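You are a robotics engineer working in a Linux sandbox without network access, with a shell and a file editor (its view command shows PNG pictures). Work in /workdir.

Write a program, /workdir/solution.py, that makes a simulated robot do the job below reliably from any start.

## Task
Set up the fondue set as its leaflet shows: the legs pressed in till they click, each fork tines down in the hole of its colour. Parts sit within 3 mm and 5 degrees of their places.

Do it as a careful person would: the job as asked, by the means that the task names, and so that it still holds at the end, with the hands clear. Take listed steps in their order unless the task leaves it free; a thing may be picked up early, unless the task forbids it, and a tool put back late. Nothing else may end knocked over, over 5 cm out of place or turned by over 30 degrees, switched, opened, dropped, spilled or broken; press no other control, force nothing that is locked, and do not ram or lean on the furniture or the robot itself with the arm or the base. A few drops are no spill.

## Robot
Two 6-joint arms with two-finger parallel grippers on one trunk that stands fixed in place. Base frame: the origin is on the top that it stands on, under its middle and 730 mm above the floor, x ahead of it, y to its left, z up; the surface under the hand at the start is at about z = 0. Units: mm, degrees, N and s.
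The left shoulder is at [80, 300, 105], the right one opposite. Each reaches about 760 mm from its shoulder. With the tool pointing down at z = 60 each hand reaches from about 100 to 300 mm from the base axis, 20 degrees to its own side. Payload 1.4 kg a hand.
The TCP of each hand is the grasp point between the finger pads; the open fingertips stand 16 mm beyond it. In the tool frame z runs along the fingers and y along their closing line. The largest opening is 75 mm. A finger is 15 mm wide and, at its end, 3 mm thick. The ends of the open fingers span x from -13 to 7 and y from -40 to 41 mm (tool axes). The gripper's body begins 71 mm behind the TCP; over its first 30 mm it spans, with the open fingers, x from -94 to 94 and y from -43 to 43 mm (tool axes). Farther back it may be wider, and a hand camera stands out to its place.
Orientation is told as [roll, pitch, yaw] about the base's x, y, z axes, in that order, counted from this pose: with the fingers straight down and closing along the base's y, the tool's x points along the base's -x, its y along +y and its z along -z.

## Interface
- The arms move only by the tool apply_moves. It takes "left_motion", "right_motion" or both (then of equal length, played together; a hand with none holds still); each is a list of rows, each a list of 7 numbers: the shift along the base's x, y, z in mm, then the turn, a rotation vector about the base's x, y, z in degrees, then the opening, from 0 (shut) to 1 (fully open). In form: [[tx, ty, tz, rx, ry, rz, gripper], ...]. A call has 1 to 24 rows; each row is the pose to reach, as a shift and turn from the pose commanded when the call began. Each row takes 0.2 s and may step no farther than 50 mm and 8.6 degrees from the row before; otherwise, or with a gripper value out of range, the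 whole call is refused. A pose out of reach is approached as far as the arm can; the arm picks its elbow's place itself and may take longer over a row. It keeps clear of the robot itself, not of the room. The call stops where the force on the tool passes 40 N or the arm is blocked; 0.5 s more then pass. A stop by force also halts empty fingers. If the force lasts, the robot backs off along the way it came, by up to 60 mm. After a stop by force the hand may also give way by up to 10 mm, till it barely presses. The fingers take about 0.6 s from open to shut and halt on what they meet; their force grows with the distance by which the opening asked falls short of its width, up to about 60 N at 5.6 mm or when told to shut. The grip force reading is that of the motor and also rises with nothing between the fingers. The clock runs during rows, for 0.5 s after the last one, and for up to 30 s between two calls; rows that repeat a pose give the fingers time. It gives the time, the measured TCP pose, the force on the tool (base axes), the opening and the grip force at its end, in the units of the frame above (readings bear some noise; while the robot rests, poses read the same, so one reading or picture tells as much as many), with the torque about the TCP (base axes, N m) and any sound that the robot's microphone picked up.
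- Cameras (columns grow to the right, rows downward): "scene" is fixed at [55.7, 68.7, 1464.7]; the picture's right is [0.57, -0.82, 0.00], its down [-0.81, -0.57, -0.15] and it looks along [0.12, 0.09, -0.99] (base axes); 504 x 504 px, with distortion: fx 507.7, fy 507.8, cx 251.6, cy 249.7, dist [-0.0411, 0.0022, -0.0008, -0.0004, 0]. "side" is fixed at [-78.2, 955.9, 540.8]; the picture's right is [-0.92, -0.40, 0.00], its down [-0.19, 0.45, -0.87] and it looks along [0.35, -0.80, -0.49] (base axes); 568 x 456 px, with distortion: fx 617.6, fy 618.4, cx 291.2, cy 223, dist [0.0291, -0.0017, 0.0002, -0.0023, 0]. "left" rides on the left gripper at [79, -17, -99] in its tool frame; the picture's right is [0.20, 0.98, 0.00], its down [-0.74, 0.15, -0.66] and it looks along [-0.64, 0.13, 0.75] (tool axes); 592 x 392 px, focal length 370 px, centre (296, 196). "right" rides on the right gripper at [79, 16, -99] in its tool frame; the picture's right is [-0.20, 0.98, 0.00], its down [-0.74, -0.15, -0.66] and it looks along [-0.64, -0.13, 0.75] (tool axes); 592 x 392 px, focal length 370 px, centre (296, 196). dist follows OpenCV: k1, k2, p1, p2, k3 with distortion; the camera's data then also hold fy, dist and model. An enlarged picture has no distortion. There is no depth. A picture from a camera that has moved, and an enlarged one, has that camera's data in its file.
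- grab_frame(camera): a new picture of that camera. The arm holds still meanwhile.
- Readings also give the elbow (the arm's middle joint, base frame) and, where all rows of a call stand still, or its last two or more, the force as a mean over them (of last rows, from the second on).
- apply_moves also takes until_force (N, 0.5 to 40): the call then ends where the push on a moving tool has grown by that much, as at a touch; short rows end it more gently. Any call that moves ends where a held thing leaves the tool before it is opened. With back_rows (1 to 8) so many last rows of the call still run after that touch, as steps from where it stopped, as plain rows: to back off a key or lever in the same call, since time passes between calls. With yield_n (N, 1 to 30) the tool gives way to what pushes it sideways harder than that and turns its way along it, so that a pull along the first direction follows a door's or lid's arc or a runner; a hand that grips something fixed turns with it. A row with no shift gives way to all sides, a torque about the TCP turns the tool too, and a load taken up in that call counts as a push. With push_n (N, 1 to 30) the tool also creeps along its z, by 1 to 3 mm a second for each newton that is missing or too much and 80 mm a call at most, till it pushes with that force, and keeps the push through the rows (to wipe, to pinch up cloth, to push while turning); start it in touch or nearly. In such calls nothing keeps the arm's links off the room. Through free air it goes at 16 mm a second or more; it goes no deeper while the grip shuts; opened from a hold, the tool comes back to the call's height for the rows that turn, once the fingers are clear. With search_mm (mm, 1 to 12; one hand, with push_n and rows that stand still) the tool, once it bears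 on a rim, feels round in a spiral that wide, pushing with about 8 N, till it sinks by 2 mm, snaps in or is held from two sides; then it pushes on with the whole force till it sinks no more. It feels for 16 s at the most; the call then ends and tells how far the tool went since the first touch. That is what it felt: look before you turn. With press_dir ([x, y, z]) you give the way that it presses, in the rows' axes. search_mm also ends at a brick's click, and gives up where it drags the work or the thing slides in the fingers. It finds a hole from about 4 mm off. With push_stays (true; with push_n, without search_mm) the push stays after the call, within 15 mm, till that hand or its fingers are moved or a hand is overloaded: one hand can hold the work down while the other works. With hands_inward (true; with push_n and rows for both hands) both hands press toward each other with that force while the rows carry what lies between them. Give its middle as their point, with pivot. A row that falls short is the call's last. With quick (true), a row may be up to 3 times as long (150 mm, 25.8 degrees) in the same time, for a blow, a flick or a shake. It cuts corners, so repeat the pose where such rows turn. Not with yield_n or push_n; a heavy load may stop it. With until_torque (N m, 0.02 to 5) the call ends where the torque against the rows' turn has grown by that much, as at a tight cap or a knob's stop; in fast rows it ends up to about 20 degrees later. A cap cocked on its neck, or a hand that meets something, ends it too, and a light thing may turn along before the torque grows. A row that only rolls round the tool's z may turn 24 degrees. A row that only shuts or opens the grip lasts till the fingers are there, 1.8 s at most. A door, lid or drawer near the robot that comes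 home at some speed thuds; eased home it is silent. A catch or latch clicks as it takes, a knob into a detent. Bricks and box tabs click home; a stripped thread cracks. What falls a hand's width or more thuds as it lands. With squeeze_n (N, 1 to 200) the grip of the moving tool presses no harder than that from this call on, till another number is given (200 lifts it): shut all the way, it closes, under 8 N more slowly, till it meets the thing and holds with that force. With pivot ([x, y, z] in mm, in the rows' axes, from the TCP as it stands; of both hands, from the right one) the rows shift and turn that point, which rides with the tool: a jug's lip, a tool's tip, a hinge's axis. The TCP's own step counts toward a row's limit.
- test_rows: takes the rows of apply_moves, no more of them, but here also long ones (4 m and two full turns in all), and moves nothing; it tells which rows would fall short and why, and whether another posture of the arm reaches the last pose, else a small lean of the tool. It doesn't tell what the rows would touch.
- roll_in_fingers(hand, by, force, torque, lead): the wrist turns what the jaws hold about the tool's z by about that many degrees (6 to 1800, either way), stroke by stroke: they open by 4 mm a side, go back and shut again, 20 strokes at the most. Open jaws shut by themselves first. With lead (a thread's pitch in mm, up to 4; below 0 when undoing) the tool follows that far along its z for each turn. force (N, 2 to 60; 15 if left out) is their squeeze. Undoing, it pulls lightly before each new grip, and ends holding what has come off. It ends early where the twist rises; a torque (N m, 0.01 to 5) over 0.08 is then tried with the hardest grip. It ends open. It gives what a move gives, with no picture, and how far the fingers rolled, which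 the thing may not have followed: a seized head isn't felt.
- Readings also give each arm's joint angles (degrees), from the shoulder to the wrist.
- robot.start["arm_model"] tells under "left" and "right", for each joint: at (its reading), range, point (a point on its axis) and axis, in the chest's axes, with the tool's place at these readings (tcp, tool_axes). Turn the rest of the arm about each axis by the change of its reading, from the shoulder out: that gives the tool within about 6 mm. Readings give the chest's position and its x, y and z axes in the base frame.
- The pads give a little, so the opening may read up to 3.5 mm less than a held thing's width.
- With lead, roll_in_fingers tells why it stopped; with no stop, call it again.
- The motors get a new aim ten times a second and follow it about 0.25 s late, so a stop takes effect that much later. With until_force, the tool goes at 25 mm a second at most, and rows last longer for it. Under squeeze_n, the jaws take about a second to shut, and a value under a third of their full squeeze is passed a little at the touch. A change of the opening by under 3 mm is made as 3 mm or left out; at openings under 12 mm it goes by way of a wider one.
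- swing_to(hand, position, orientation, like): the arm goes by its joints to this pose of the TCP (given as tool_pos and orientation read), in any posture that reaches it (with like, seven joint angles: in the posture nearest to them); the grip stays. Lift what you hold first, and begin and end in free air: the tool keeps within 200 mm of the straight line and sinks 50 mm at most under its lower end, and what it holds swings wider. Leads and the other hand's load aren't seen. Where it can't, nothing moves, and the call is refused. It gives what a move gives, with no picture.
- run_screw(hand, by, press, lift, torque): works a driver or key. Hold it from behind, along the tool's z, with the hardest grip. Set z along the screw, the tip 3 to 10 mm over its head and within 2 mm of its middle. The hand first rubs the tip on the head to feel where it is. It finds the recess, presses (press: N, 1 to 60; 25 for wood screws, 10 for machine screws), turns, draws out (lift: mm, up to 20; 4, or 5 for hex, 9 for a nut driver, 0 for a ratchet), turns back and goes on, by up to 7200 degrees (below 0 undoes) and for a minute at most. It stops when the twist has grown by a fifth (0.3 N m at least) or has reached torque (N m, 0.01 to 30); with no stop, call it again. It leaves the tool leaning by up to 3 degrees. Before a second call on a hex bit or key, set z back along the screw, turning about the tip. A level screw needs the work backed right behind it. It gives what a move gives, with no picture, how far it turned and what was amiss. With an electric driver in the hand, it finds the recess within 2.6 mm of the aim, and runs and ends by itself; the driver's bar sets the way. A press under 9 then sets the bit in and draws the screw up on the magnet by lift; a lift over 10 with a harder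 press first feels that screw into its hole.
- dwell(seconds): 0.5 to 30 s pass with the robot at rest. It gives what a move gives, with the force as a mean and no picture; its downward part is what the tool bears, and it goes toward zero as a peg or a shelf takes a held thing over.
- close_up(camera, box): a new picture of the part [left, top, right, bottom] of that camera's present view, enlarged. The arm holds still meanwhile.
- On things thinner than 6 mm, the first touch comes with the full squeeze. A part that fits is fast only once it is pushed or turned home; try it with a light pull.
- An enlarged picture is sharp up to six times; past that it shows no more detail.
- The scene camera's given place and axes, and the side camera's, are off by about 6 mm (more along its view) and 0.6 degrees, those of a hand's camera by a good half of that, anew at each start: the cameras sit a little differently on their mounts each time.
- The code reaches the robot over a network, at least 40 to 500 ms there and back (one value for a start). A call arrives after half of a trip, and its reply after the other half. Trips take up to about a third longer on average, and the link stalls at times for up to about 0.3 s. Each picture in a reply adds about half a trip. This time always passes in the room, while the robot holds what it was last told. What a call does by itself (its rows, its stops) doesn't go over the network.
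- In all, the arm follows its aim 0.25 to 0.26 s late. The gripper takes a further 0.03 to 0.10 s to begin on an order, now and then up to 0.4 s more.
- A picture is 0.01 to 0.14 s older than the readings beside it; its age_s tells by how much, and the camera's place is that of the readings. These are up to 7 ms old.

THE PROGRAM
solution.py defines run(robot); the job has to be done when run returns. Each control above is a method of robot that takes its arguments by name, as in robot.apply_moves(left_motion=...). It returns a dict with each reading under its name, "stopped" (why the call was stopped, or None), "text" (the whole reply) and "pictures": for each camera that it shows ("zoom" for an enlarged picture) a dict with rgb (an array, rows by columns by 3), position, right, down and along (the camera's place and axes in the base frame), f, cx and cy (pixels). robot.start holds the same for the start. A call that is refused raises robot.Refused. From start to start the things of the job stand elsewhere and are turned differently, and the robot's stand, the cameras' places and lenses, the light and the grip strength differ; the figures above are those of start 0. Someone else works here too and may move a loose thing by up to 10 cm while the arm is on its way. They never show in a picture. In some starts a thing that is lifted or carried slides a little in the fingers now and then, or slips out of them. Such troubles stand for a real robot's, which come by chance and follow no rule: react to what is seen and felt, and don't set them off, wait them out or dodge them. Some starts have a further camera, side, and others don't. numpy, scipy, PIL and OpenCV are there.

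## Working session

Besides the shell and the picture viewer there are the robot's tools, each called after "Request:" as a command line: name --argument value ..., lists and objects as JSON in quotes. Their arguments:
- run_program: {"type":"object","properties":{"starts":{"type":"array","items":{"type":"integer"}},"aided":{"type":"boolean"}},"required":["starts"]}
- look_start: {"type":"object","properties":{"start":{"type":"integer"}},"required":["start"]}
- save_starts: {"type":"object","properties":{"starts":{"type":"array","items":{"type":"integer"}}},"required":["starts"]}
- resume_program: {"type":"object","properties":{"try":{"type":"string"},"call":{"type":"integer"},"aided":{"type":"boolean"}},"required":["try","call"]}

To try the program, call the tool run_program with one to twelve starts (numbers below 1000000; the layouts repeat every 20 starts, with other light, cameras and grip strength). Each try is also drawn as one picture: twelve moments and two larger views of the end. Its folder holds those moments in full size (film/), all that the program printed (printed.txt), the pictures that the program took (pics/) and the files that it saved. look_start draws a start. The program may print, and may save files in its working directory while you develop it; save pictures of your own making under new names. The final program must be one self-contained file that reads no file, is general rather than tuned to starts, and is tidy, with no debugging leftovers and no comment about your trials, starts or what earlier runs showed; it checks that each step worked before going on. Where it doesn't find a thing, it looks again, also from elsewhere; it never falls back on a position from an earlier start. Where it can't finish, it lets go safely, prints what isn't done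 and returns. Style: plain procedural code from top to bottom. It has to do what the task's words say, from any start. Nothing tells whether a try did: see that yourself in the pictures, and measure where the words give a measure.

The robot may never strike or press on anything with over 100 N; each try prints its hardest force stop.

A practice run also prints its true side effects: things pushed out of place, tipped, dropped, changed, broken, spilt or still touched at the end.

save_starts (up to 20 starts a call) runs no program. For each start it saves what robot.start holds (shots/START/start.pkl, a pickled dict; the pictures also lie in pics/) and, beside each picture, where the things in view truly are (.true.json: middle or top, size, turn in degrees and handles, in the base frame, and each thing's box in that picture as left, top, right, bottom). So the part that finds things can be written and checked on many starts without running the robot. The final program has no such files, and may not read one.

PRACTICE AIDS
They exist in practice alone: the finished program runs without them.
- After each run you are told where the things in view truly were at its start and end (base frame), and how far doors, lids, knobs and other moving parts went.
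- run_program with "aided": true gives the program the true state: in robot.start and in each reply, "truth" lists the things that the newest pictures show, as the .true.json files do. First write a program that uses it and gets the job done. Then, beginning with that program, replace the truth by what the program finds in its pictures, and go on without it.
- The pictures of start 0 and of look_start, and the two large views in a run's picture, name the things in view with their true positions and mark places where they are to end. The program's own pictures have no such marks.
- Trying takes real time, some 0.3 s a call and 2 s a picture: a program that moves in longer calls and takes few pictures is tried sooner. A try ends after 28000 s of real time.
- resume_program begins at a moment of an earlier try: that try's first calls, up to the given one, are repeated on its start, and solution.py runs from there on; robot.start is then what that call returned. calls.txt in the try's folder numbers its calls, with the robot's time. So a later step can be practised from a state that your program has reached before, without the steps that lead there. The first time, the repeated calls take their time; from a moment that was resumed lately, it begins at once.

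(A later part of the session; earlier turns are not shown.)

```bash
cd /workdir && cat src/d_plan.py src/e_look.py
```

```text
# ------------------------------------------------------------------ keeping clear

# A finger's cross-sections: tool z, least and greatest tool x, thickness.
FINGER = np.array([[-70, -94, 8, 27], [-55, -94, 8, 27], [-30, -35, 8, 17], [0, -13, 7, 6.5], [16, -4, 7, 3]])


def hand_hulls(width):
    """The fingers and the gripper's plate as convex sets of points in the tool's frame, a little enlarged."""
    finger = np.vstack([grid([low - 1, high + 1], [width / 2 - 0.7, width / 2 + thick + 1], [z + 0.7])
                        for z, low, high, thick in FINGER[1:]])
    return [finger, finger * [1, -1, 1], grid([-94, 22], [-70, 70], [-70, -80])]


def hand_balls(arm, opening):
    """The hand as balls in the tool's frame: x, y, z, radius."""
    balls = []
    for z in (16, 8, 0, -10, -20, -30, -42, -55, -70):
        low, high, thick = (np.interp(z, FINGER[:, 0], FINGER[:, k]) for k in (1, 2, 3))
        sides = np.outer([-1, 1], [opening / 2, opening / 2 + thick]).ravel()
        balls.append(grid(np.linspace(low, high, int((high - low) / 18) + 2), sides, [z], [0]))
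    lens = arm['camera'][:3, 3]
    return np.vstack([*balls, grid([-84, -50, -20, 10], [-33, 0, 33], [-80], [11]), grid([-44], [0], [-105, -135], [35]),
                      np.linspace([*lens + [7, 0, -8], 18], [0, 0, -135, 10], 5)])


def put_at(pose, solids):
    return [(pose @ own, *rest) for own, *rest in solids]


def surface_points(solids):
    points = []
    for pose, size, radius, _, low, high in solids:
        outline = grid(*np.outer(size + radius, [-1, 1]), [0]) if size.any() else circle(radius, 0, int(radius / 5) + 3)
        points += [carry(pose, outline + UP * z) for z in np.linspace(low, high, int((high - low) / 30) + 2)]
    return np.vstack(points)


def gaps_to(solids, points, far=110.0):
    """The distance of each point from the nearest solid, up to `far`."""
    flat = points.reshape(-1, 3).astype(np.float32)
    least = np.full(len(flat), far, np.float32)
    for pose, size, radius, hollow, low, high in solids:
        x, y, z = np.float32(pose[:3, :3].T) @ (flat - np.float32(pose[:3, 3])).T
        x, y, up = np.abs(x) - size[0], np.abs(y) - size[1], np.maximum(z - high, low - z)
        near = np.flatnonzero((np.maximum(x, y) < least + radius) & (up < least))
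        x, y, up = x[near], y[near], up[near]
        out = np.hypot(np.maximum(x, 0), np.maximum(y, 0)) + np.minimum(np.maximum(x, y), 0)
        side = np.maximum(out - radius, hollow - out)
        least[near] = np.minimum(least[near], np.where(np.minimum(side, up) > 0, np.hypot(side, up), np.maximum(side, up)))
    return least.reshape(points.shape[:-1])


def rod(a, b, radius):
    return swung(frame(a), 2, b - a), np.zeros(2), radius, -1e4, -radius / 2, length(b - a) + radius / 2


def arm_solids(arm):
    """The whole arm where it stands now."""
    tool, joints = tool_now(arm), carry(mount(arm, arm['fit']), link_points(arm, angles_now(arm)))
    hand = [solid(-170, -70, 40, at=(-44, 0)), solid(-90, -30, half=(57, width_now(arm) / 2 + 28), at=(-37, 0)),
            solid(-30, 16, half=(22, width_now(arm) / 2 + 15), at=(-13, 0)),
            solid(-140, -88, half=(55, 18), at=(50, arm['camera'][1, 3]))]
    return [rod(a, b, 42) for a, b in zip(joints, joints[1:])] + put_at(tool, hand)


def load_solids(arm, without=None):
    return [] if arm['holds'] in (None, without) else put_at(tool_now(arm) @ arm['held'], PARTS[arm['holds']]['solids'])


def set_solids(job, without=None):
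    """The base and the parts, as far as it is known where they are."""
    solids = put_at(job['base'], BASE['solids']) + job['stands']
    for name, pose in job['things'].items():
        solids += [] if name == without else put_at(pose, PARTS[name]['solids'])
    return solids


def obstacles(job, arm, without=None):
    """Everything that this arm has to keep clear of."""
    solids = [solid(-50, 0, half=(2000, 2000)), solid(0, 75, 48), solid(0, 900, 28)]
    for other in job['arms']:
        solids += put_at(mount(other, other['fit']) @ frame(other['foot']), [solid(0, 135, 42), solid(0, 6, half=(36, 100))])
        solids += [] if other is arm else arm_solids(other) + load_solids(other, without)
    return solids + put_at(job['board'], SURROUNDINGS) + set_solids(job, without)


def arm_gaps(arm, q, solids, balls):
    """For motor angles q: the gaps between the solids or the upper arm and each of the hand's balls, then the links'."""
    joints = carry(mount(arm, arm['fit']), link_points(arm, q))
    hand = carry(true_tool(arm, q), balls[:, :3])
    links = np.einsum('pj,njk->npk', [[0, 1, 0, 0], [0, .7, .3, 0], [0, .35, .65, 0], [0, 0, 1, 0], [0, 0, 0, 1]], joints)
    upper, rest = joints[:, 1:2] - joints[:, :1], hand - joints[:, :1]
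    share = np.clip((rest * upper).sum(-1) / (upper ** 2).sum(-1), 0, 1)
    own = length(rest - share[..., None] * upper) - 38
    return np.c_[np.minimum(gaps_to(solids, hand), own) - balls[:, 3], gaps_to(solids, links) - 42]


def merit(arm, tools, solids, opening, rise):
    """How well the hand can stand at each pose and up to `rise` above it: about 1 is good, under 0 impossible."""
    shape, tools = tools.shape[:-2], tools.reshape(-1, 4, 4)
    q = np.stack([motor_angles(arm, raised(tools, height)) for height in (0, rise / 3, rise)])
    value = np.minimum((joint_room(arm, q).min(0) - 1) / 5, 1)
    balls, able = hand_balls(arm, opening), np.flatnonzero(value > 0)
    wanted = np.r_[np.minimum(1.5 + length(balls[:, :3] - FINGERTIP - balls[:, :3] * [0, 1, 0]) / 10, 10), [15] * 5]
    for level in q:
        if len(able):
            room = (arm_gaps(arm, level[able], solids, balls) / wanted).min(1)
            value[able] = np.minimum(value[able], (room - 0.25) / 0.75)
            able = able[value[able] > 0]
    awkward = (np.abs(q[0, :, 5]) / 400 + np.abs(q[0, :, 4] - 90) / 400)
    return np.where(value > 0, value * (1 - awkward), -1).reshape(shape)


def route(job, arm, goal):
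    """Motor angles, closely spaced, along the clearest of some ways from the present command to `goal`."""
    start, solids = backward(arm, arm['command']), obstacles(job, arm)
    balls = hand_balls(arm, max(arm['opening'], width_now(arm) * bool(arm['holds'])))
    balls = balls[(balls[:, 3] > 0) | (np.arange(len(balls)) % 3 == 0) | (balls[:, 2] > 10)]
    if arm['holds']:
        load = carry(arm['held'], surface_points(PARTS[arm['holds']]['solids']))
        balls = np.vstack([balls, np.c_[load, np.zeros(len(load))]])
    ends = arm_gaps(arm, np.array([start, goal]), solids, balls).min(1)
    best = None
    for up, inward, early in [(0, 0, 0.3), *grid([40, 80, 130, 200], [0, 70, -50], [0.15, 0])]:
        tools = forward(arm, np.array([start + (goal - start) * early, goal - (goal - start) * early]))
        shifts = UP * up - inward * unit((tools[:, :3, 3] - arm['foot']) * [1, 1, 0])
        corners = backward(arm, frame(shifts) @ tools)
        if corners[:, 2].min() < 0:
            continue
        corners = np.vstack([start, np.clip(corners, arm['limits'][:, 0] + 1, arm['limits'][:, 1] - 1), goal])
        dense = np.vstack([np.linspace(a, b, count, endpoint=False)
                           for a, b, count in zip(corners, corners[1:], (9, 24, 9))] + [goal])
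        way = np.r_[0, np.cumsum(length(np.diff(forward(arm, dense)[:, :3, 3], axis=0)))]
        gaps = arm_gaps(arm, dense, solids, balls).min(1)
        wanted = np.minimum(np.minimum(ends[0] + way / 3, ends[1] + (way[-1] - way) / 3), 28)
        short = max((wanted - gaps).max(), 0)
        cost = way[-1] + 25 * short + 1e4 * (gaps < np.minimum(wanted - 2, 6)).any()
        if best is None or cost < best[0]:
            best = cost, dense
        if short < 3 and cost == best[0]:
            break
    note('route', best and best[0], 'ends', ends, 'tried', up, inward, early)  # dbg
    if best is None or best[0] > 1e4:
        raise Failed('there is no free way for the arm')
    return best[1]


def travel(job, arm, tool, speed=35.0):
    goal = motor_angles(arm, tool)
    if joint_room(arm, goal) < 0:
        raise Failed('a pose is out of reach')
    play(arm, paced(arm, route(job, arm, goal), speed))
    rebase(arm)


def folded(arm, swing):
    """Motor angles of the arm drawn in, and swung by so many degrees to its own side."""
    return np.array([swing * np.sign(arm['foot'][1]) * arm['sign'], -15, 97, 84, 90, 0])


def park(job, arm, swing):
    if np.abs(angles_now(arm) - folded(arm, swing)).max() > 3:
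        play(arm, paced(arm, route(job, arm, folded(arm, swing)), 45))


def grasp_merits(job, name, pose, placing):
    """Tool poses and their merits, by spin and grasp, for taking the part at `pose` or for leaving it there."""
    arm, part = job['arms'][0], PARTS[name]
    tools = pose @ part['spins'][:, None] @ np.array([tool for tool, _ in part['grasps']])
    solids = obstacles(job, arm, name)
    if placing:
        return tools, merit(arm, tools, solids, part['width'] + 8, part['entry'] + 20)
    return tools, merit(arm, tools, solids + put_at(pose, part['solids']), part['opening'], part['rise'])


# ------------------------------------------------------------------ looking with the hands

def viewpoints(job, arm, target, distances, room):
    """Reachable tool poses, `room` clear of everything, that point the camera at `target`; with motor angles and eyes."""
    yaw, pitch, roll, distance = grid(range(-105, 106, 15), (-10, 0, 8, 16, 26, 38, 52, 66), (-25, 0, 25), distances).T
    turns = about('z', heading(target - arm['foot'])) @ about('y', -pitch) @ about('x', roll) @ tilt(yaw)
    cameras = turns @ hand_camera(arm)
    eyes = target - cameras[:, :3, :3] @ unit(np.array([0, -0.22, 1])) * distance[:, None]
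    tools = frame(eyes - cameras[:, :3, 3]) @ turns
    q = motor_angles(arm, tools)
    able = np.flatnonzero((joint_room(arm, q) > 4) & (eyes[:, 2] > target[2] + 0.3 * distance))
    able = able[arm_gaps(arm, q[able], obstacles(job, arm), hand_balls(arm, arm['opening'])).min(1) > room]
    if not len(able):
        raise Failed('there is no place to look from')
    return tools[able], q[able], eyes[able]


def two_viewpoints(job, arm, target, distances, name, points):
    """Two tool poses from which the camera sees most of a part's `points`, from well different sides."""
    tools, q, eyes = viewpoints(job, arm, target, distances, 24)
    seen = in_sight(obstacles(job, arm, name), eyes[:, None], points).mean(1)
    rays, way = eyes - target, np.abs(q - angles_now(arm)).max(1)
    cost = length(rays) / 100 + np.abs(angle(rays, UP) - 40) / 25 + np.abs(q[:, 4] - 90) / 60 + np.abs(q[:, 5]) / 150 - 8 * seen
    sides = unit(rays[:, :2])
    pairs = (cost + way / 150)[:, None] + cost + 8 * (sides @ sides.T) ** 2 + np.abs(q[:, None] - q).max(-1) / 150
    note('viewpoints', len(q), seen[list(np.unravel_index(pairs.argmin(), pairs.shape))])  # dbg
    return tools[list(np.unravel_index(pairs.argmin(), pairs.shape))]


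def outline_points(thing, pose, count):
    """Some points spread over a thing's outline."""
    edges = thing['shape'](np.array([-200.0, 0, 400]))
    return carry(pose, edges[np.linspace(0, len(edges) - 1, count).astype(int), :3])


def behind(job, view, without=None):
    """The view with what may hide the part `without`, or else the base."""
    solids = set_solids(job, without)[0 if without else len(BASE['solids']):]
    for arm in job['arms']:
        solids += load_solids(arm, without)
        solids += [] if arm['hand'] == view['hand'] else arm_solids(arm)
    return dict(view, solids=solids)


def base_in(job, view, doubt):
    """The base's pose as it appears in a view whose direction may be off by `doubt` degrees."""
    view, step = behind(job, view), 0.6 if doubt > 3 else 0.3
    turns = np.arange(-doubt, doubt + 0.01, step)
    turns = frame(turn=grid(turns, turns, np.arange(-(doubt // 2), doubt // 2 + 1) * 1.5))
    poses = view['pose'] @ turns @ inverse(view['pose']) @ job['base']
    pose = poses[best_match(view, visible_edges(view, BASE, job['base'])[::2], poses, step * 4).argmax()]
    for reach in (min(doubt, 5), 1.5):
        pose, quality, information = fit_outline([view], BASE, pose, [doubt] * 3 + [doubt / 2.5] * 3, reach)
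    return pose, quality, information


def calibrate(job, arm, count):
    """Look at the base from several sides and fit the arm's model to what the camera sees."""
    floor = np.diag([0.4, 0.4, 0.3, 0.1, 0.1, 0.1]) ** 2
    target, sights, tried = carry(job['base'], [[0, -40, 45]])[0], [], []

    def misses(fit):
        return np.concatenate([weight @ six_of(inverse(job['base']) @ true_tool(arm, q, fit) @ hand_camera(arm, fit) @ seen)
                               for q, seen, weight in sights] + [fit / FIT_SPREAD])

    while len(sights) < count and len(tried) < count + 4:
        tools, q, eyes = viewpoints(job, arm, target, (200, 250, 310), 55 if len(sights) < 2 else 28)
        value = -np.abs(angle(eyes - target, UP) - 25) * 1.2 - np.abs(length(eyes - target) - 230) / 4
        if tried:
            value += length((q[:, None] - tried) * [2, 1, 1, 1, 1.2, 0.5]).min(1) - np.abs(q - tried[-1]).max(1) / 8
        else:
            value -= np.abs(q[:, 5]) + np.abs(q[:, 4] - 90)
        travel(job, arm, tools[value.argmax()])
        view = hand_view(arm)
        tried.append(view['angles'])
        pose, quality, information = base_in(job, view, 12 if len(sights) < 2 else 8 if len(sights) < 4 else 3)
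        note('calibrate', arm['hand'], view['angles'].round(), quality, six_of(inverse(job['base']) @ pose))  # dbg
        if quality > 0.7:
            weight = np.linalg.cholesky(np.linalg.inv(np.linalg.inv(information + np.eye(6) * 0.01) + floor)).T
            sights.append((view['angles'], inverse(view['pose']) @ pose, weight))
            arm['fit'] = least_squares(misses, arm['fit']).x
    if len(sights) < count / 2:
        raise Failed(f"the {arm['hand']} hand's camera can't make out the base")
    note('fit', arm['fit'], misses(arm['fit'])[:-18].reshape(-1, 6).std(0))  # dbg
    mark('arm', {k: v for k, v in arm.items() if k not in ('robot', 'reply')})  # dbg


def anchored(job, view, doubt):
    """The view with its camera's pose corrected by the base, or None if it doesn't show the base where that is held to be."""
    if doubt > 1:
        pose, quality, _ = base_in(job, view, doubt)
    else:
        pose, quality, _ = fit_outline([behind(job, view)], BASE, job['base'], [1.2, 1.2, 0.7, 0.2, 0.2, 0.2], 3)
    note('base', quality, six_of(inverse(job['base']) @ pose))  # dbg
    return dict(view, pose=job['base'] @ inverse(pose) @ view['pose']) if quality > 0.6 else None


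def middle_of(name, pose):
    return carry(pose, [[0, 0, PARTS[name]['middle']]])[0]


def goal_of(job, name):
    return job['base'] @ PARTS[name]['goal']


def part_in(job, views, name, guess, spread, axes=None):
    """A part's pose in some views, or None if they don't show it within `spread` of `guess`."""
    views, part = [behind(job, view, name) for view in views], PARTS[name]
    axes = frame(middle_of(name, guess)) if axes is None else axes
    pose, match = search_pose(views, part, guess, spread, axes)
    pose, quality, _ = fit_outline(views, part, guess, np.array(spread) / 2, 1.5, axes, pose)
    note('part', name, len(views), match, quality, six_of(inverse(axes) @ pose @ inverse(guess) @ axes), pose[:3, 3])  # dbg
    return pose if match > 0.33 else None


def inspect(job, name):
    """Look at a part from two sides and note its pose, or forget it if it isn't there. Returns whether it is."""
    arm, kind, guess, views = job['arms'][0], PARTS[name]['kind'], job['things'][name], []
    distances = (230, 270, 320) if kind in ('pot', 'ring', 'fork') else (170, 210, 270)
    for tool in two_viewpoints(job, arm, middle_of(name, guess), distances, name, outline_points(PARTS[name], guess, 15)):
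        travel(job, arm, tool)
        view = hand_view(arm)
        views.append(length((guess - goal_of(job, name))[:3, 3]) < 20 and anchored(job, view, 1) or view)
    lean = 18 if kind in ('cup', 'tin', 'lid') else 6
    turn = {'lid': 23, 'pot': 8}.get(kind, 8 * (abs(guess[2, 2]) < 0.7))
    for spread in ([12, 12, 10, lean, lean, turn], [22, 22, 18, 22, 22, turn * 2]):
        pose = part_in(job, views, name, guess, spread)
        if pose is not None:
            job['things'][name] = pose
            break
    else:
        del job['things'][name]
    mark('inspect', (name, [(v['id'], v['pose'], v['tool']) for v in views], guess, pose))  # dbg
    return pose is not None


def check_grip(job, arm, fresh=False):
    """Look where a freshly taken part sits in the fingers, or whether it has slid since. Returns the view."""
    name, view = arm['holds'], hand_view(arm)
    part, tool, views = PARTS[name], view['tool'], [behind(job, view, name)]
    guess = tool @ arm['held']
    near, _, _ = fit_outline(views, part, guess, [2.5, 0.4, 2.5, 0.7, 1, 0.7], 2.5, tool)
    start, match = search_pose(views, part, guess, [9, 0.7, 12, 2, 14, 2], tool)
    far, _, _ = fit_outline(views, part, guess, [5, 0.5, 6, 1.2, 7, 1.2], 1.5, tool, start)
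    gain = outline_length(views[0], part, far) / outline_length(views[0], part, near)
    moved = length((near - guess)[:3, 3])
    note('held', name, 'near', six_of(inverse(tool) @ near @ inverse(arm['held'])), 'gain', gain, match, six_of(inverse(tool) @ far @ inverse(arm['held'])))  # dbg
    if gain > 1.12 and length((far - near)[:3, 3]) > 1.5:
        arm.update(held=inverse(tool) @ far, slid=True)
    elif fresh or moved > 2 and outline_length(views[0], part, near) > 1.12 * outline_length(views[0], part, guess):
        arm.update(held=inverse(tool) @ near, slid=not fresh)
    return view


def watch_grip(job):
    """Look with the other hand, from two sides, how the held part stands to the base. Returns whether that worked."""
    (arm, helper), views = job['arms'], []
    name, believed = arm['holds'], tool_now(arm) @ arm['held']
    foot, is_fork = believed[:3, 3], PARTS[name]['kind'] == 'fork'
    block = carry(job['base'], grid([-75, 75], [HOLE_ROW - 20, HOLE_ROW + 20], [BLOCK_TOP]))
    points = np.vstack([outline_points(PARTS[name], believed, 13), outline_points(BASE, job['base'], 13)])
    try:
        for tool in two_viewpoints(job, helper, foot + UP * 10, (220, 270, 330, 400), name, points):
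            travel(job, helper, tool)
            views.append(anchored(job, hand_view(helper, [*block, foot + UP * 110] if is_fork else None), 2))
    except Failed:
        return False
    pose = None if None in views else part_in(job, views, name, believed, [8, 3, 8, 2, 9, 2], tool_now(arm))
    if pose is not None:
        arm['held'] = inverse(tool_now(arm)) @ pose
    return pose is not None
```

```bash
cd /workdir && cat src/f_find.py src/g_steps.py
```

```text
# ------------------------------------------------------------------ searching the table

def scene_views(robot, arms):
    """Enlarged pictures from the scene camera that together cover the table."""
    camera, views = read_camera(robot.start['pictures']['scene']), []
    hidden = [surface_points([part]) for arm in arms for part in arm_solids(arm)]
    for target in grid((170, 470), (-600, -300, 0, 300, 600), [20]):
        picture = take_picture(robot, 'scene', zoom_box(robot, 'scene', camera, target + grid([-190, 190], [-190, 190], [0])))
        views.append(dict(make_view(picture, read_camera(picture), hidden), target=target, reach=150))
        views[-1]['id'] = DEV['n']  # dbg
    return views


def table_spots(job, step):
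    """Spots where a loose part may lie: on the table, the board or the base's plate."""
    spots, surroundings = grid(np.arange(20, 620, step), np.arange(-750, 750, step), [0]), put_at(job['board'], SURROUNDINGS)
    for top in (surroundings[0], *put_at(job['base'], BASE['solids'][:1])):
        spots[gaps_to([top], spots * [1, 1, 0] + UP * 5) < 0, 2] = top[-1]
    return spots[gaps_to(surroundings[1:], spots + UP * 30) > 0]


def resting(thing, rest, yaws):
    """Poses of a thing that leans by rest[0] degrees, with its middle rest[1] over the origin."""
    return frame(UP * rest[1]) @ about('z', np.array(yaws)) @ about('y', -rest[0]) @ frame(-UP * thing['middle'])


def likely_spots(view, spots, thing, height):
    """The spots at which the view could show the thing's middle, in groups that are seen from about the same side."""
    spots = spots[np.abs(spots - view['target'])[:, :2].max(1) <= view['reach']]
    pixels = project(view, spots + UP * height)
    likely = pick_pixels(view['clear'], pixels) > 0
    if 'hue' in thing:
        hues = np.clip(128 + 100 * np.log(view['rgb'] + 25) @ thing['hue'], 0, 255).astype(np.uint8)
        likely &= pick_pixels(cv2.subtract(hues, cv2.medianBlur(hues, 51)), pixels) > 20
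    groups = np.rint((spots[likely] - view['target']) / view['pose'][2, 3] * 3)[:, :2] @ [1, 100]
    return [spots[likely][groups == group] for group in np.unique(groups)]


def sightings(views, spots, thing, rest):
    """The best few places at which the views show something like a thing at rest: the match and pose of each."""
    found, middles, best = [], [], []
    for view in views:
        for near in likely_spots(view, spots, thing, rest[1]):
            for turn in resting(thing, rest, range(0, 360, 8) if rest[0] == 90 else thing.get('yaws', [0])):
                poses, edges = frame(near) @ turn, visible_edges(view, thing, frame(near.mean(0)) @ turn)
                poses = poses[np.argsort(-best_match(view, edges[::len(edges) // 14 + 1], poses, 4))[:100]]
                found += zip(best_match(view, edges, poses, 4), poses, [view] * len(poses))
    for _, pose, view in sorted(found, key=lambda entry: -entry[0]):
        middle = carry(pose, [UP * thing['middle']])[0]
        if all(length(middle - other) > 15 for other in middles):
            middles.append(middle)
            best.append(search_pose([view], thing, pose, [8, 8, 0, 0, 0, 8], frame(middle))[::-1])
        if len(best) == 8:
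            break
    return best


def note_parts(job, views, leads, least):
    """Add what the views show to the `leads` for each missing part, and take up the best if it matches well enough."""
    for name, part in PARTS.items():
        if name in job['things']:
            continue
        spots, taken = table_spots(job, 4), set_solids(dict(job, stands=[]))[1:] + job['mistakes'].get(name, [])
        for rest in part['rests'] if name in job['seen'] else [np.add(part['rests'][0], (0, part.get('stand', 0)))]:
            leads[name] += sightings(views, spots[gaps_to(taken, spots + UP * rest[1]) > 11], part, rest)
        leads[name] = [lead for lead in leads[name] if gaps_to(taken, middle_of(name, lead[1])[None])[0] > 11]
        match, pose = max(leads[name], key=lambda lead: lead[0], default=(0, None))
        note('leads', name, least, ' '.join('%.2f%s%d' % (m, middle_of(name, p).round(), angle(p[:3, 2], UP)) for m, p in sorted(leads[name], key=lambda l: -l[0])[:3]))  # dbg
        if match > least * (0.75 if 'hue' in part else 1):
            job['things'][name] = pose


def search_by_hand(job, views, leads, names):
    """Look over the table with the hand's camera till these parts are found; first where the `views` are blind."""
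    arm, spots = job['arms'][0], table_spots(job, 20) + UP * 20
    azimuth, reach, pitch, yaw = grid(range(-75, 76, 15), (200, 270, 340), (5, 15, 25), (-105, -70, 0, 70, 105)).T
    tools = (frame(arm['foot']) @ about('z', azimuth) @ frame(np.outer(reach, [1, 0, 0]) + UP * 190)
             @ about('y', -pitch) @ tilt(yaw))
    tools = tools[joint_room(arm, motor_angles(arm, tools)) > 3]
    tools = tools[arm_gaps(arm, motor_angles(arm, tools), obstacles(job, arm), hand_balls(arm, arm['opening'])).min(1) > 35]
    local = carry(inverse(tools @ hand_camera(arm)), spots)
    sees = (np.abs(local[..., :2] / local[..., 2:] - [0, -0.22]) < [0.65, 0.22]).all(-1) & (length(local) < 430) & (local[..., 2] > 0)
    hidden = np.all([pick_pixels(view['clear'], project(view, spots + circle(25, 0, 4)[:, None])) == 0 for view in views], 0)
    unseen = (0.05 + hidden.mean(0)) * np.exp(-gaps_to(put_at(job['board'], SURROUNDINGS[:1]), spots, 300.0) / 120)
    for least in np.linspace(0.58, 0.42, 12):
        if all(name in job['things'] for name in names):
            break
        best = (sees @ unseen).argmax()
        travel(job, arm, tools[best])
        note_parts(job, [dict(hand_view(arm), target=spots[sees[best]].mean(0), reach=260)], leads, least)
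        unseen[sees[best]] /= 4
        sees[best] = False


def search(job, name):
    """Look for a part that isn't where it was, with the arms out of the way and high over the board."""
    wary = dict(job, stands=job['stands'] + put_at(job['board'], [solid(0, 72, half=BOARD_HALF + 60, at=BOARD_MIDDLE)]))
    for arm in job['arms']:
        park(wary, arm, 100)
    views, leads = scene_views(job['robot'], job['arms']), {name: [] for name in PARTS}
    note_parts(job, views, leads, 0.58)
    for arm in job['arms']:
        park(job, arm, 0)
    search_by_hand(job, views, leads, [name])


def locate(job, name):
    """Find out exactly where a part is."""
    park(job, job['arms'][1], 0)
    for searches in range(4):
        if name in job['things']:
            middle = middle_of(name, job['things'][name])
            if inspect(job, name):
                job['seen'].add(name)
                return
            job['seen'].add(name)
            if searches:
                job['mistakes'].setdefault(name, []).append(solid(0, 200, 15, at=middle[:2]))
        search(job, name)
    raise Failed(f"the {name} can't be found")


def survey(robot, arms):
    """Find the base and the parts, and calibrate both arms. The arm nearer to the base works, the other one watches."""
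    for swing in (100, 50, 0):
        for arm in arms:
            way = [np.linspace(a, b, 25) for a, b in ((angles_now(arm), folded(arm, 0)), (folded(arm, 0), folded(arm, swing)))]
            play(arm, paced(arm, np.vstack(way), 45))
        views = scene_views(robot, arms)
        spots = grid(np.arange(200, 620, 4), np.arange(-600, 600, 4), [0])
        match, base = max(sightings(views, spots, BASE, (0, 0)), key=lambda lead: lead[0])
        note('base at', match, six_of(base))  # dbg
        if match > 0.6:
            break
    else:
        raise Failed("the base can't be found")
    arms.sort(key=lambda arm: length(arm['foot'] - base[:3, 3]))
    job = dict(robot=robot, arms=arms, base=base, board=base, things={}, stands=[], seen=set(), mistakes={}, clicked=set())
    leads = {name: [] for name in PARTS}
    note_parts(job, views, leads, 0.58)
    for arm, count in zip(arms[::-1], (3, 8)):
        park(job, arms[1], 0)
        park(job, arm, 0)
        calibrate(job, arm, count)
    search_by_hand(job, views, leads, PARTS)
    job['stands'] = [solid(0, 32, 28, at=pose[:2, 3]) for name, pose in job['things'].items() if PARTS[name]['kind'] == 'leg']
    job['rests'] = [part for name, pose in job['things'].items() if PARTS[name]['kind'] == 'fork'
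                    for part in put_at(pose, [solid(0, 178, 25)])]
    return job


# ------------------------------------------------------------------ taking and placing

def levelled(name, pose):
    """The pose without a tilt that is too small to be told from none."""
    axis, middle = np.abs(pose[2, :3]).argmax(), frame(UP * PARTS[name]['middle'])
    upright = UP * np.sign(pose[2, axis])
    return swung(pose @ middle, axis, upright) @ inverse(middle) if angle(pose[:3, axis], upright) < 7.5 else pose


def leaving_merits(job, name, places):
    """For each of the part's grasps, how well it serves at the best of some places."""
    return np.max([grasp_merits(job, name, place, True)[1].max(0) for place in places], 0)


def choose_grasp(job, name, places):
    """The grasp that serves best both where the part is and at one of `places`, as a tool pose in the part's frame."""
    tools, taking = grasp_merits(job, name, job['things'][name], False)
    leaving = leaving_merits(job, name, places)
    least = np.minimum(taking, leaving)
    value = np.where(least > 0, least + 0.3 * (taking + leaving) - [cost for _, cost in PARTS[name]['grasps']], -9)
    best = np.unravel_index(value.argmax(), value.shape)
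    note('grasp', name, [int(b) for b in best], taking[best], leaving[best[1]])  # dbg
    return inverse(job['things'][name]) @ tools[best] if value[best] > -9 else None


def choose_place(job, name, places):
    """Which of `places`, and how turned, the hand reaches best with the part as it holds it."""
    arm, part = job['arms'][0], PARTS[name]
    places = (np.array(places)[:, None] @ part['spins']).reshape(-1, 4, 4)
    value = merit(arm, raised(places, 2.5) @ inverse(arm['held']), obstacles(job, arm), part['width'] + 8, part['entry'] + 20)
    note('place', name, len(places), value.max(), six_of(places[value.argmax()]))  # dbg
    return places[value.argmax()] if value.max() > 0 else None


def stopovers(job, name, places):
    """Poses on free spots of the board from which one grasp brings the part to one of `places`."""
    part, spots, found = PARTS[name], table_spots(job, 20), []
    spots, leaving = spots[spots[:, 2] == BOARD_TOP], leaving_merits(job, name, places)
    for rest in part['rests']:
        for turn in resting(part, rest, range(0, 360, 20) if rest[0] == 90 else [0]):
            points = carry(frame(spots) @ turn, surface_points(part['solids']))
            inside = -gaps_to(put_at(job['board'], SURROUNDINGS[:1]), points * [1, 1, 0] - UP * 20).max(1)
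            room = np.minimum(gaps_to(set_solids(job, name) + job['rests'], points, 45.0).min(1), inside * 2)
            for best in np.argsort(np.abs(length(spots - job['arms'][0]['foot']) - 280) / 8 - room)[:8:3]:
                pose = frame(spots[best]) @ turn
                if room[best] > 15 and np.minimum(grasp_merits(job, name, pose, False)[1], leaving).max() > 0.4:
                    found.append(pose)
    return found


def shortest_way(job, name, choose, least_stops=0):
    """What `choose` picks for the part's place or else for a stopover on the way there, and the number of stopovers."""
    places = [raised(goal_of(job, name), PARTS[name].get('let_go', 0))]
    for stops in range(3):
        chosen = choose(job, name, places) if places and stops >= least_stops else None
        if chosen is not None:
            return chosen, stops
        places = places and stopovers(job, name, places)
    raise Failed(f'there is no way to bring the {name} to its place')


def close_in(job, name, grasp):
    """Bring the open fingers round a part, checking on the way that it is still there."""
    arm, part = job['arms'][0], PARTS[name]
    arm['opening'] = part['opening']
    travel(job, arm, raised(job['things'][name] @ grasp, part['rise'] + 15))
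    for height in (part['rise'] - 15, 0):
        pose = part_in(job, [hand_view(arm)], name, job['things'][name], [6, 6, 4, 0.4, 0.4, 0.5])
        if pose is None:
            raise Failed(f'the {name} is no longer where it was')
        job['things'][name] = pose
        rebase(arm)
        glide(arm, raised(pose @ grasp, height), 8)
    if length((tool_now(arm) - pose @ grasp)[:3, 3]) > 4.5:
        raise Failed(f"the fingers don't get round the {name}")


def take(job, name, grasp):
    arm, part = job['arms'][0], PARTS[name]
    close_in(job, name, grasp)
    if abs(set_opening(arm, 0) + 1.5 - part['width']) > 3.5:
        raise Failed(f"the fingers didn't shut on the {name}")
    held = inverse(tool_now(arm)) @ job['things'].pop(name)
    arm.update(holds=name, slid=False, held=frame([0, -(held @ grasp)[1, 3], 0]) @ held)
    glide(arm, raised(tool_aim(arm), part['rise']), 10)
    rebase(arm)
    check_grip(job, arm, fresh=True)


def turned_like(name, goal, pose):
    """The place `goal`, turned about its own axis as near to `pose` as the part's symmetry allows."""
    turn = heading((inverse(goal) @ pose)[:2, 0])
    return goal @ about('z', turn if PARTS[name]['spins'] is ROUND else 180 * round(turn / 180))


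def bring(arm, place, height):
    """Move the held part straight to that height over a place. Returns how it then stands to the place."""
    glide(arm, raised(place, height) @ inverse(arm['held']), 5)
    note('bring', height, six_of(inverse(place) @ tool_now(arm) @ arm['held']))  # dbg
    return six_of(frame(-place[:3, 3]) @ tool_now(arm) @ arm['held'] @ inverse(place) @ frame(place[:3, 3]))


def aim(job, place):
    """Bring the held part right over its place in the set. Returns that place as this arm has to go for it."""
    arm = job['arms'][0]
    name, entry = arm['holds'], PARTS[arm['holds']]['entry']
    bring(arm, place, entry + 8)
    view = check_grip(job, arm)
    corrected = name != 'pot' and angle(view['tool'][:3, 2], -UP) < 48 and anchored(job, view, 1)
    watched = (arm['slid'] or not corrected) and watch_grip(job)
    if corrected and not watched:
        place = view['pose'] @ inverse(corrected['pose']) @ place
    place = turned_like(name, place, tool_now(arm) @ arm['held'])
    for _ in range(5):
        rebase(arm)
        off = bring(arm, place, entry + 3)
        if length(off[:2]) < 0.8 and length(off[3:]) < 1:
            break
    return place


def press(job, name, tool):
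    """Push a leg down, harder step by step, till it clicks."""
    arm = job['arms'][0]
    for depth in (6, 10, 14, 18):
        glide(arm, raised(tool, -depth), 5)
        if arm['clicked']:
            job['clicked'].add(name)
            break


def draw_back(arm, opening):
    """Stop pressing, open the fingers and draw them off the part."""
    glide(arm, tool_now(arm), 6)
    set_opening(arm, opening)
    arm['holds'], tool = None, tool_aim(arm)
    glide(arm, frame((-tool[:3, 2] if angle(tool[:3, 2], -UP) > 48 else UP) * 42) @ tool, 10)
    rebase(arm)


def leave(job, place, in_set):
    """Put the held part down: in its place in the set, or on a free spot."""
    arm = job['arms'][0]
    name, part = arm['holds'], PARTS[arm['holds']]
    travel(job, arm, raised(place @ inverse(arm['held']), part['entry'] + 22))
    check_grip(job, arm)
    if in_set:
        place = aim(job, place)
        side(job, place[:3, 3] + [0, 0, part['entry']])  # dbg
        rebase(arm)
        arm.update(slid=True, clicked=False)
        if bring(arm, place, part['entry'] - 7)[2] > part['entry'] - 3.5:
            raise Failed(f"the {name} doesn't go in")
    if in_set and part['kind'] == 'leg':
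        press(job, name, place @ inverse(arm['held']))
    elif bring(arm, place, -2)[2] > 3.5:
        raise Failed(f"the {name} doesn't go down")
    side(job, place[:3, 3] + [0, 0, part['entry']])  # dbg
    job['things'][name] = tool_now(arm) @ arm['held']
    draw_back(arm, part['width'] + 10)


def press_leg(job, name):
    """Press a leg that stands loose in its socket home, with the fingertips on its shoulder."""
    arm, pose = job['arms'][0], job['things'][name]
    grasp = np.array([tool for tool, _ in grasps([0, 0, 84], (0, 8, -8, 15), range(0, 360, 20))])
    grasp = grasp[merit(arm, pose @ grasp, obstacles(job, arm, name), 16, 40).argmax()]
    close_in(job, name, grasp)
    set_opening(arm, 6)
    arm['clicked'] = False
    press(job, name, raised(tool_aim(arm), -4))
    draw_back(arm, 20)
```

```bash
cd /workdir && cat src/h_job.py src/z_dev.py; cat mk.sh nt.sh ed.py rl.py show.py; ls; ls runs 2>/dev/null | tail -30
```

```text
# ------------------------------------------------------------------ the job

def misfit(job, name):
    """How far the part was last seen from its place, in mm and in degrees."""
    pose, entry = job['things'][name], [[0, 0, PARTS[name]['entry']]]
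    goal = turned_like(name, goal_of(job, name), pose)
    turn = length(six_of(inverse(goal) @ pose)[3:]) if name == 'pot' else angle(pose[:3, 2], goal[:3, 2])
    note('in place?', name, carry(pose, entry)[0] - carry(goal, entry)[0], six_of(inverse(goal) @ pose)[3:])  # dbg
    return length(carry(pose, entry) - carry(goal, entry))[0], turn


def back_off(job):
    """After a step has failed: rise clear of what the hand may touch, keeping hold of a part that is still in it."""
    arm = job['arms'][0]
    if not arm['holds'] and arm['opening'] < 12:
        set_opening(arm, min(width_now(arm) + 14, 75))
    for height in (45, 20):
        tool = raised(tool_now(arm), height)
        if joint_room(arm, motor_angles(arm, tool)) > 1:
            glide(arm, tool, 10)
            break
    rebase(arm)


def set_in(job, name):
    """Bring one part to its place, and look that it is there."""
    arm, failed, misses, presses = job['arms'][0], False, 0, 0
    for _ in range(12):
        try:
            if failed:
                failed = False
                back_off(job)
            if not arm['holds']:
                locate(job, name)
                off, turn = misfit(job, name)
                if PARTS[name]['kind'] == 'leg' and off < 8 and turn < 15:
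                    if name in job['clicked'] or presses > 1 and off < 2:
                        return
                    presses += 1
                    press_leg(job, name)
                    continue
                if off < 3 and turn < 5:
                    return
                job['things'][name] = levelled(name, job['things'][name])
                take(job, name, shortest_way(job, name, choose_grasp)[0])
                misses = 0
            place, stops = shortest_way(job, name, choose_place, least_stops=misses // 3)
            misses += 1
            leave(job, place, in_set=stops == 0)
        except Failed as why:
            print(f'{name}: {why}')
            note('FAILED', name, why)  # dbg
            failed = True
    raise Failed(f"the {name} couldn't be set in its place")


def clear_hands(job):
    """Put down what the hand still holds, and draw both arms in."""
    arm = job['arms'][0]
    if arm['holds']:
        back_off(job)
        leave(job, shortest_way(job, arm['holds'], choose_place, least_stops=1)[0], in_set=False)
    for arm in job['arms'][::-1]:
        park(job, arm, 0)


def run(robot):
    job, left = None, list(PARTS)
    try:
        job = survey(robot, [describe_arm(robot, hand) for hand in ('left', 'right')])
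        DEV['job'] = job  # dbg
        for name in PARTS:
            set_in(job, name)
            left.remove(name)
            print('ok', name, DEV['n'], job['arms'][0]['reply']['clock'], end='; ')  # dbg
    except Failed as why:
        print(f'Stopped: {why}. Not done: {", ".join(left)}.')
    try:
        if job:
            clear_hands(job)
    except Failed as why:
        print(f"The hands couldn't be drawn clear: {why}.")
    if not left:
        print('The fondue set is set up.')


# ---- development harness
import pickle as _pickle, traceback as _tb
np.set_printoptions(precision=2, suppress=True, linewidth=200)
DEV = {'log': [], 'notes': [], 'marks': [], 'n': 0}
def note(*a):
    s = ' '.join(('%.2f' % x) if isinstance(x, (float, np.floating)) else str(x) for x in a)
    DEV['notes'].append('[%d] %s' % (DEV['n'], s))
    if DEV.get('echo'): print(DEV['notes'][-1])
def extra(reply):
    return ' | '.join(l for l in reply['text'].split('\n') if not l.startswith(('left_', 'right_', 'chest', 'clock', 'left joints', 'right joints', 'truth')))[:400]
def mark(name, data):
    DEV['marks'].append((DEV['n'], name, data))
class Spy:
    def __init__(s, robot):
        s.robot, s.start, s.Refused = robot, robot.start, robot.Refused
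        s.keep('start', {}, robot.start)
    def keep(s, name, kw, r):
        r = dict(r)
        r['pictures'] = {c: {k: (cv2.imencode('.png', v[:, :, ::-1])[1] if k == 'rgb' else v) for k, v in p.items()} for c, p in r.get('pictures', {}).items()}
        r['kw'] = kw
        DEV['log'].append((name, r))
    def __getattr__(s, name):
        def call(**kw):
            r = getattr(s.robot, name)(**kw)
            DEV['n'] += 1
            s.keep(name, kw, r)
            if 'truth' in r: DEV['truth'] = r['truth']
            return r
        return call
_run = run
def run(robot):
    try:
        _run(Spy(robot))
    except Exception:
        t = _tb.format_exc(); print(t[-900:]); note(t)
    if not DEV.get('replay'):
        _pickle.dump(DEV['log'], open('log.pkl', 'wb'))
        _pickle.dump(DEV['marks'], open('marks.pkl', 'wb'))
        open('notes.txt', 'w').write('\n'.join(DEV['notes']) + '\n')
def side(job, place, size=45):
    robot = job['robot']
    if 'side' in robot.start['pictures']:
        take_picture(robot, 'side', zoom_box(robot, 'side', read_camera(robot.start['pictures']['side']), grid([-size, size], [-size, size], [-size, size]) + place))
#!/bin/bash
cd /workdir; cat src/[a-x]_*.py "$@" src/z_dev.py > solution.py && python3 -m py_compile solution.py && wc -l solution.py
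python3 chk.py
#!/bin/bash
# nt.sh run_start from to [grep -v pattern]
f=$(ls -d runs/$(printf %03d ${1%_*})_start${1#*_})/notes.txt
awk -v a=$2 -v b=$3 '{n=$1; gsub(/[][]/,"",n); if(n+0>=a && n+0<=b && $1 ~ /^\[/) print}' $f | grep -Ev "${4:-route}" | sed 's/  */ /g; s/\[ /[/g; s/ \]/]/g' | cut -c1-${W:-190}
def sub(f,a,b,n=1):
    s=open('src/'+f).read(); assert s.count(a)>=1,(f,a); open('src/'+f,'w').write(s.replace(a,b) if n==0 else s.replace(a,b,n))
def cut(f,a,b,new):
    s=open('src/'+f).read(); i=s.index(a); j=s.index(b,i) if b else len(s); open('src/'+f,'w').write(s[:i]+new+s[j:])
import pickle,cv2,glob,numpy as np,sys
from mont import mont
for _f in sorted(glob.glob('src/[a-x]_*.py')): exec(compile(open(_f).read(),_f,'exec'))
np.set_printoptions(precision=2,suppress=True,linewidth=200)
DEV={'n':0}
def mark(*a):pass
def note(*a):pass
def rundir(r):
    if isinstance(r,str) and r.startswith('runs'): return r
    r=str(r).split('_');return sorted(glob.glob('runs/%03d_start%s'%(int(r[0]),r[1] if len(r)>1 else '*')))[0]
class Run:
    def __init__(s,r):
        s.d=rundir(r);s.log=pickle.load(open(s.d+'/log.pkl','rb'));s.marks=pickle.load(open(s.d+'/marks.pkl','rb'))
    def pic(s,n,cam=None):
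        P=s.log[n][1]['pictures'];p=dict(P[cam] if cam else list(P.values())[0]);p['rgb']=cv2.imdecode(p['rgb'],1)[:,:,::-1].copy();return p
    def im(s,n): return s.pic(n)['rgb'][:,:,::-1].copy()
    def ids(s): return [(i,r['kw'].get('camera')) for i,(n,r) in enumerate(s.log) if i and r['pictures']]
def dots(im,uv,col=(0,255,255),s=1,r=1.0):
    for u in np.reshape(uv,(-1,2)):
        if np.all(np.abs(u)<5000): cv2.circle(im,(int(round(((u[0]+.5)*s-.5)*16)),int(round(((u[1]+.5)*s-.5)*16))),int(16*r),col,-1,cv2.LINE_AA,4)
# usage: show.py run cols scale ids...   (ids may be a-b ranges); draws the last fit of each shape on each picture
from rl import *
R=Run(sys.argv[1]);cols=int(sys.argv[2]);sc=float(sys.argv[3]);have=dict(R.ids());ids=[];plain=False;crop=None
for a in sys.argv[4:]:
    if a=='plain': plain=True
    elif a.startswith('crop='): crop=list(map(int,a[5:].split(',')))
    elif a.startswith('cam='): ids=[i for i in ids if have[i] in a[4:].split(',')]
    elif '-' in a: lo,hi=map(int,a.split('-'));ids+=[i for i in have if lo<=i<=hi]
    elif int(a) in have: ids.append(int(a))
ims=[]
for n in ids:
    im=cv2.resize(R.im(n),None,fx=sc,fy=sc,interpolation=cv2.INTER_CUBIC if sc>=1 else cv2.INTER_AREA);fits={}
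    for _,k,d in R.marks:
        if k=='fit':
            for f in d:
                if f[0]==n: fits[f[4]]=f
    t=str(n)
    for name,f in fits.items():
        if not plain: dots(im,f[1][f[2]>0],(0,255,0) if name=='base_shape' else (255,0,255),sc,0.8)
        t+=' %s %.2f'%(name[:4],f[5])
    if crop: im=im[int(crop[1]*sc):int(crop[3]*sc),int(crop[0]*sc):int(crop[2]*sc)].copy()
    cv2.putText(im,t,(3,im.shape[0]-5),0,0.45,(0,0,0),3);cv2.putText(im,t,(3,im.shape[0]-5),0,0.45,(0,255,255),1);ims.append(im)
mont(ims,'v/a.png',cols,1,False);print(ids)
__pycache__
ba1.pkl
ba1.py
cal1.pkl
cal1.py
cal2.py
cal3.py
chk.py
dims.py
dims1.py
e1.py
e2.py
ed.py
fk_search.py
fr.py
geo.py
kin.py
lay.py
lg.py
mk.sh
mont.py
nt.sh
p1.py
p2.py
pics
probe_lib.py
rl.py
runs
shots
show.py
solution.py
src
src_bak1
start0
t1.py
t10.py
t2.py
t3.py
t4.py
t5.py
t6.py
t7.py
t8.py
t9.py
v
vis.npy
002_start7
003_start7
004_start7
005_start0
005_start1
006_start7
007_start0
008_start0
009_start20
010_start3
011_start3
012_start1
012_start14
012_start5
013_start21
013_start22
013_start25
013_start30
013_start34
013_start37
014_start20
014_start41
014_start45
014_start54
```

```bash
cd /workdir && W=230 ./nt.sh 14_45 165 215
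```

```text
[165] play left 2 303.20 at [184.23 532.28 87.18] lag [0.8 -0.5 0.86] F [0.9, 3.1, 2.0] w 14.40 50.90 
[166] play left 8 305.50 at [184.1 531.68 140.67] lag [0.66 -1.1 -0.65] F [-0.8, -2.2, -2.0] w 14.40 51.00 
[167] held leg 2 near [-0.24 0.5 0.48 -0.4 -0.43 0.03] gain 1.00 0.91 [-0.5 0.53 0.78 -0.4 -0.31 0.05]
[167] place leg 2 36 0.99 [348.03 362.32 28. 0. 0. -50.99]
[168] play left 11 308.90 at [347.63 361.77 140.77] lag [-0.25 -0.02 1.39] F [3.5, 1.2, 1.1] w 14.40 50.80 
[169] held leg 2 near [-0.24 0.03 0.2 0.57 -0.51 -0.04] gain 1.02 0.58 [0.44 -0.07 -0.72 0.53 -1.21 -0.03]
[170] play left 5 311.00 at [346.79 362.42 124.45] lag [-1.11 0.6 -0.91] F [2.8, -0.3, 0.0] w 14.40 51.40 
[170] bring 22 [-1.38 -0.61 21.07 -0.11 0.15 0.25]
[171] held leg 2 near [-0.13 -0.13 0.18 0.67 0.11 -0.05] gain 1.18 0.57 [-0.63 -0.09 0.59 1.38 3.04 -0.15]
[171] base 0.86 [-0.87 1.53 0.03 -0.07 -0.05 0.17]
[171] viewpoints 70 [0.65 0.65]
[172] play right 23 316.90 at [250.8 268.46 136.38] lag [-0.45 -0.93 -0.7] F [-2.5, -6.2, -1.9] w 74.90 0.00 
[173] base 0.88 [-1.34 1.49 1.33 0.44 0.03 -0.21]
[174] play right 24 322.70 at [336.76 226.83 169.63] lag [1.2 -0.52 0.81] F [0.7, 3.5, 0.8] w 74.90 0.00 
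[175] play right 7 324.70 at [345.08 237.52 147.55] lag [-0.55 0.52 1.01] F [-3.5, -6.8, -1.4] w 74.90 0.10 
[176] base 0.89 [-0.2 -0.29 1.06 0.21 -0.01 0.1]
[176] part leg 2 2 0.85 0.72 [1.34 -0.62 6.36 -0.34 -1.96 0.03] [345.68 361.15 42.15]
[177] play left 2 326.40 at [348.54 361.16 126.18] lag [0.76 -1.22 -1.2] F [2.7, 1.4, 0.6] w 14.40 50.90 
[177] bring 17 [1.79 -0.35 15.82 -0.1 -0.26 -0.32]
[178] play left 2 327.40 at [347.97 362.89 127.08] lag [0.16 0.48 -0.3] F [-1.1, -1.2, -1.2] w 14.40 50.50 
[178] bring 17 [0.05 0.5 16.72 0.04 -0.22 -0.21]
[180] play left 4 329.10 at [347.67 362.49 118.24] lag [-0.12 0.1 0.9] F [2.8, 0.4, -0.1] w 14.40 51.30 
[180] bring 7 [-0.3 -0.21 7.88 -0.12 0.1 -0.29]
[181] play left 4 330.50 at [347.41 362.42 104.66] lag [-0.39 0.03 0.3] F [1.2, 0.1, 0.0] w 14.40 50.80 
[182] play left 2 331.60 at [347.61 362.32 102.55] lag [-0.18 -0.07 2.2] F [1.3, 0.4, 4.2] w 14.40 50.70 
[183] play left 2 332.60 at [347.39 361.42 101.95] lag [-0.37 -0.96 5.6] F [-1.7, 0.4, 11.2] w 14.40 51.40 
[184] play left 2 333.60 at [347.2 361.52 100.36] lag [-0.56 -0.85 8.01] F [2.8, 1.1, 20.6] w 14.40 51.00 heard: snap
[186] play left 3 335.10 at [347.69 361.11 101.67] lag [0.5 -0.4 1.3] F [-4.3, 0.9, -1.0] w 14.40 51.50 
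[187] play left 2 336.30 at [346.47 360.31 100.83] lag [-0.7 -1.2 0.5] F [2.4, 0.9, 0.8] w 25.70 0.10 
[188] play left 6 338.20 at [347.38 361.03 143.24] lag [0.2 -0.48 0.9] F [-3.1, 0.3, -1.9] w 25.70 0.20 
[189] play right 24 343.60 at [340.51 -248.64 196.08] lag [2.67 0.01 -1.81] F [2.5, -0.3, 2.0] w 74.90 0.10 
[190] play right 7 345.60 at [252.51 -304.07 210.41] lag [2.68 -0.58 0.13] F [-1.2, 1.6, -2.8] w 74.90 0.10 
[190] viewpoints 305 [0.67 0.67]
[191] play left 4 347.70 at [320.27 357.88 147.84] lag [0.36 0.71 -0.43] F [2.4, 1.3, 1.3] w 25.70 0.10 
[192] base 0.88 [-0.47 0.47 -0.34 0.09 -0.02 -0.1]
[193] play left 17 352.00 at [349.06 344.25 151.95] lag [-0.27 -0.84 0.58] F [-3.3, -1.9, -1.6] w 25.70 0.00 
[194] base 0.60 [-1.7 0.59 0.17 0. -0.03 0.04]
[194] part leg 2 2 0.50 0.29 [-1.29 6.88 3.44 0.07 -1.4 -0.] [347.4 368.43 21.45]
[194] in place? leg 2 [-0.97 6.08 -6.56] [1.16 -0.83 0.01]
[194] grasp leg 2 [6, 0] 0.99 0.99
[195] play left 15 356.90 at [345.95 369.84 164.99] lag [-0.34 1.46 -0.51] F [-5.2, -1.7, -3.6] w 33.50 0.00 
[196] part leg 2 1 0.27 0.25 [5.22 -5.54 0.69 -0.02 -0. 0.] [351.38 362.78 22.13]
[196] FAILED leg 2 the leg 2 is no longer where it was
[196] viewpoints 299 [0.8 0.8]
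[197] play left 3 359.10 at [317.8 363.28 151.86] lag [-0.92 -0.13 0.15] F [2.8, 1.2, 1.2] w 33.50 0.00 
[198] base 0.86 [-0.4 0.41 -0.26 0.09 0.01 -0.08]
[199] play left 17 363.50 at [347.43 352.69 155.57] lag [-1.03 0.63 0.76] F [-4.3, -2.4, -3.3] w 33.50 0.10 
[200] base 0.52 [-1.46 0.89 0.21 -0. -0.02 0.02]
[200] part leg 2 2 0.39 0.32 [-2.11 10.12 -8.27 5.05 1.08 -0.] [343.1 382.88 13.37]
[200] in place? leg 2 [-4.66 19.32 -14.69] [2.36 4.6 -0.09]
[200] grasp leg 2 [6, 0] 0.99 0.99
[201] play left 15 368.30 at [343.82 377.27 156.87] lag [-0.3 -1.21 -0.35] F [-3.3, -0.3, -0.8] w 33.50 0.00 
[202] part leg 2 1 0.30 0.25 [0.63 -0.27 -0. -0.01 -0. 0.] [344.68 378.2 13.16]
[202] FAILED leg 2 the leg 2 is no longer where it was
[203] play left 4 370.20 at [345.39 377.72 176.41] lag [1.31 0.24 -0.62] F [-2.6, -1.5, -1.9] w 33.50 0.10 
[203] viewpoints 316 [0.8 0.8]
[204] play left 4 372.30 at [317.52 372.02 142.69] lag [0.73 -0.53 -0.77] F [4.0, 0.9, 2.8] w 33.50 0.10 
[206] play left 17 376.50 at [347.34 362.04 147.8] lag [0.43 -0.21 1.24] F [4.3, 1.6, 2.3] w 33.50 0.00 
[207] part leg 2 2 0.45 0.39 [-1.12 0.12 -7.42 -0.14 -0.3 0.] [343.18 378.47 5.75]
[207] in place? leg 2 [-4.92 16.18 -22.25] [0.14 -0.29 0.]
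[207] grasp leg 2 [6, 0] 0.99 0.99
[208] play left 16 381.30 at [341.38 379.53 149.62] lag [-1.66 0.9 -0.15] F [-2.4, 0.5, -0.6] w 33.50 0.10 
[209] part leg 2 1 0.28 0.25 [2.29 0.13 0.7 -0.02 0. -0.] [345.21 378.7 6.45]
[209] FAILED leg 2 the leg 2 is no longer where it was
[210] play left 4 383.30 at [342.01 378.27 169.05] lag [0.68 -1.66 -0.61] F [-1.7, 0.6, -1.1] w 33.50 0.00 
[210] viewpoints 345 [0.67 0.67]
[211] play left 4 385.30 at [314.18 372.89 136.29] lag [-1.53 0.22 0.24] F [3.0, 1.4, 1.5] w 33.50 0.00 
[213] play left 17 389.60 at [345.87 362.87 139.97] lag [0.06 0.5 0.85] F [-0.8, 1.1, -0.8] w 33.50 0.10 
[214] part leg 2 2 0.42 0.26 [-0.9 4.28 -6.33 -1.05 -0.21 0.] [342.2 381.95 -0.57]
[214] in place? leg 2 [-5.87 19.89 -28.58] [-0.5 -0.94 -0.]
[214] grasp leg 2 [7, 0] 0.99 0.99
[215] play left 14 394.10 at [343.23 383.73 142.28] lag [1.11 0.83 -1.2] F [-4.9, -1.7, -2.6] w 33.50 0.10 
```

```bash
cd /workdir && python3 show.py 14_45 3 0.9 171-215
```

```text
[171, 173, 176, 179, 185, 192, 194, 196, 198, 200, 202, 205, 207, 209, 212, 214]
```

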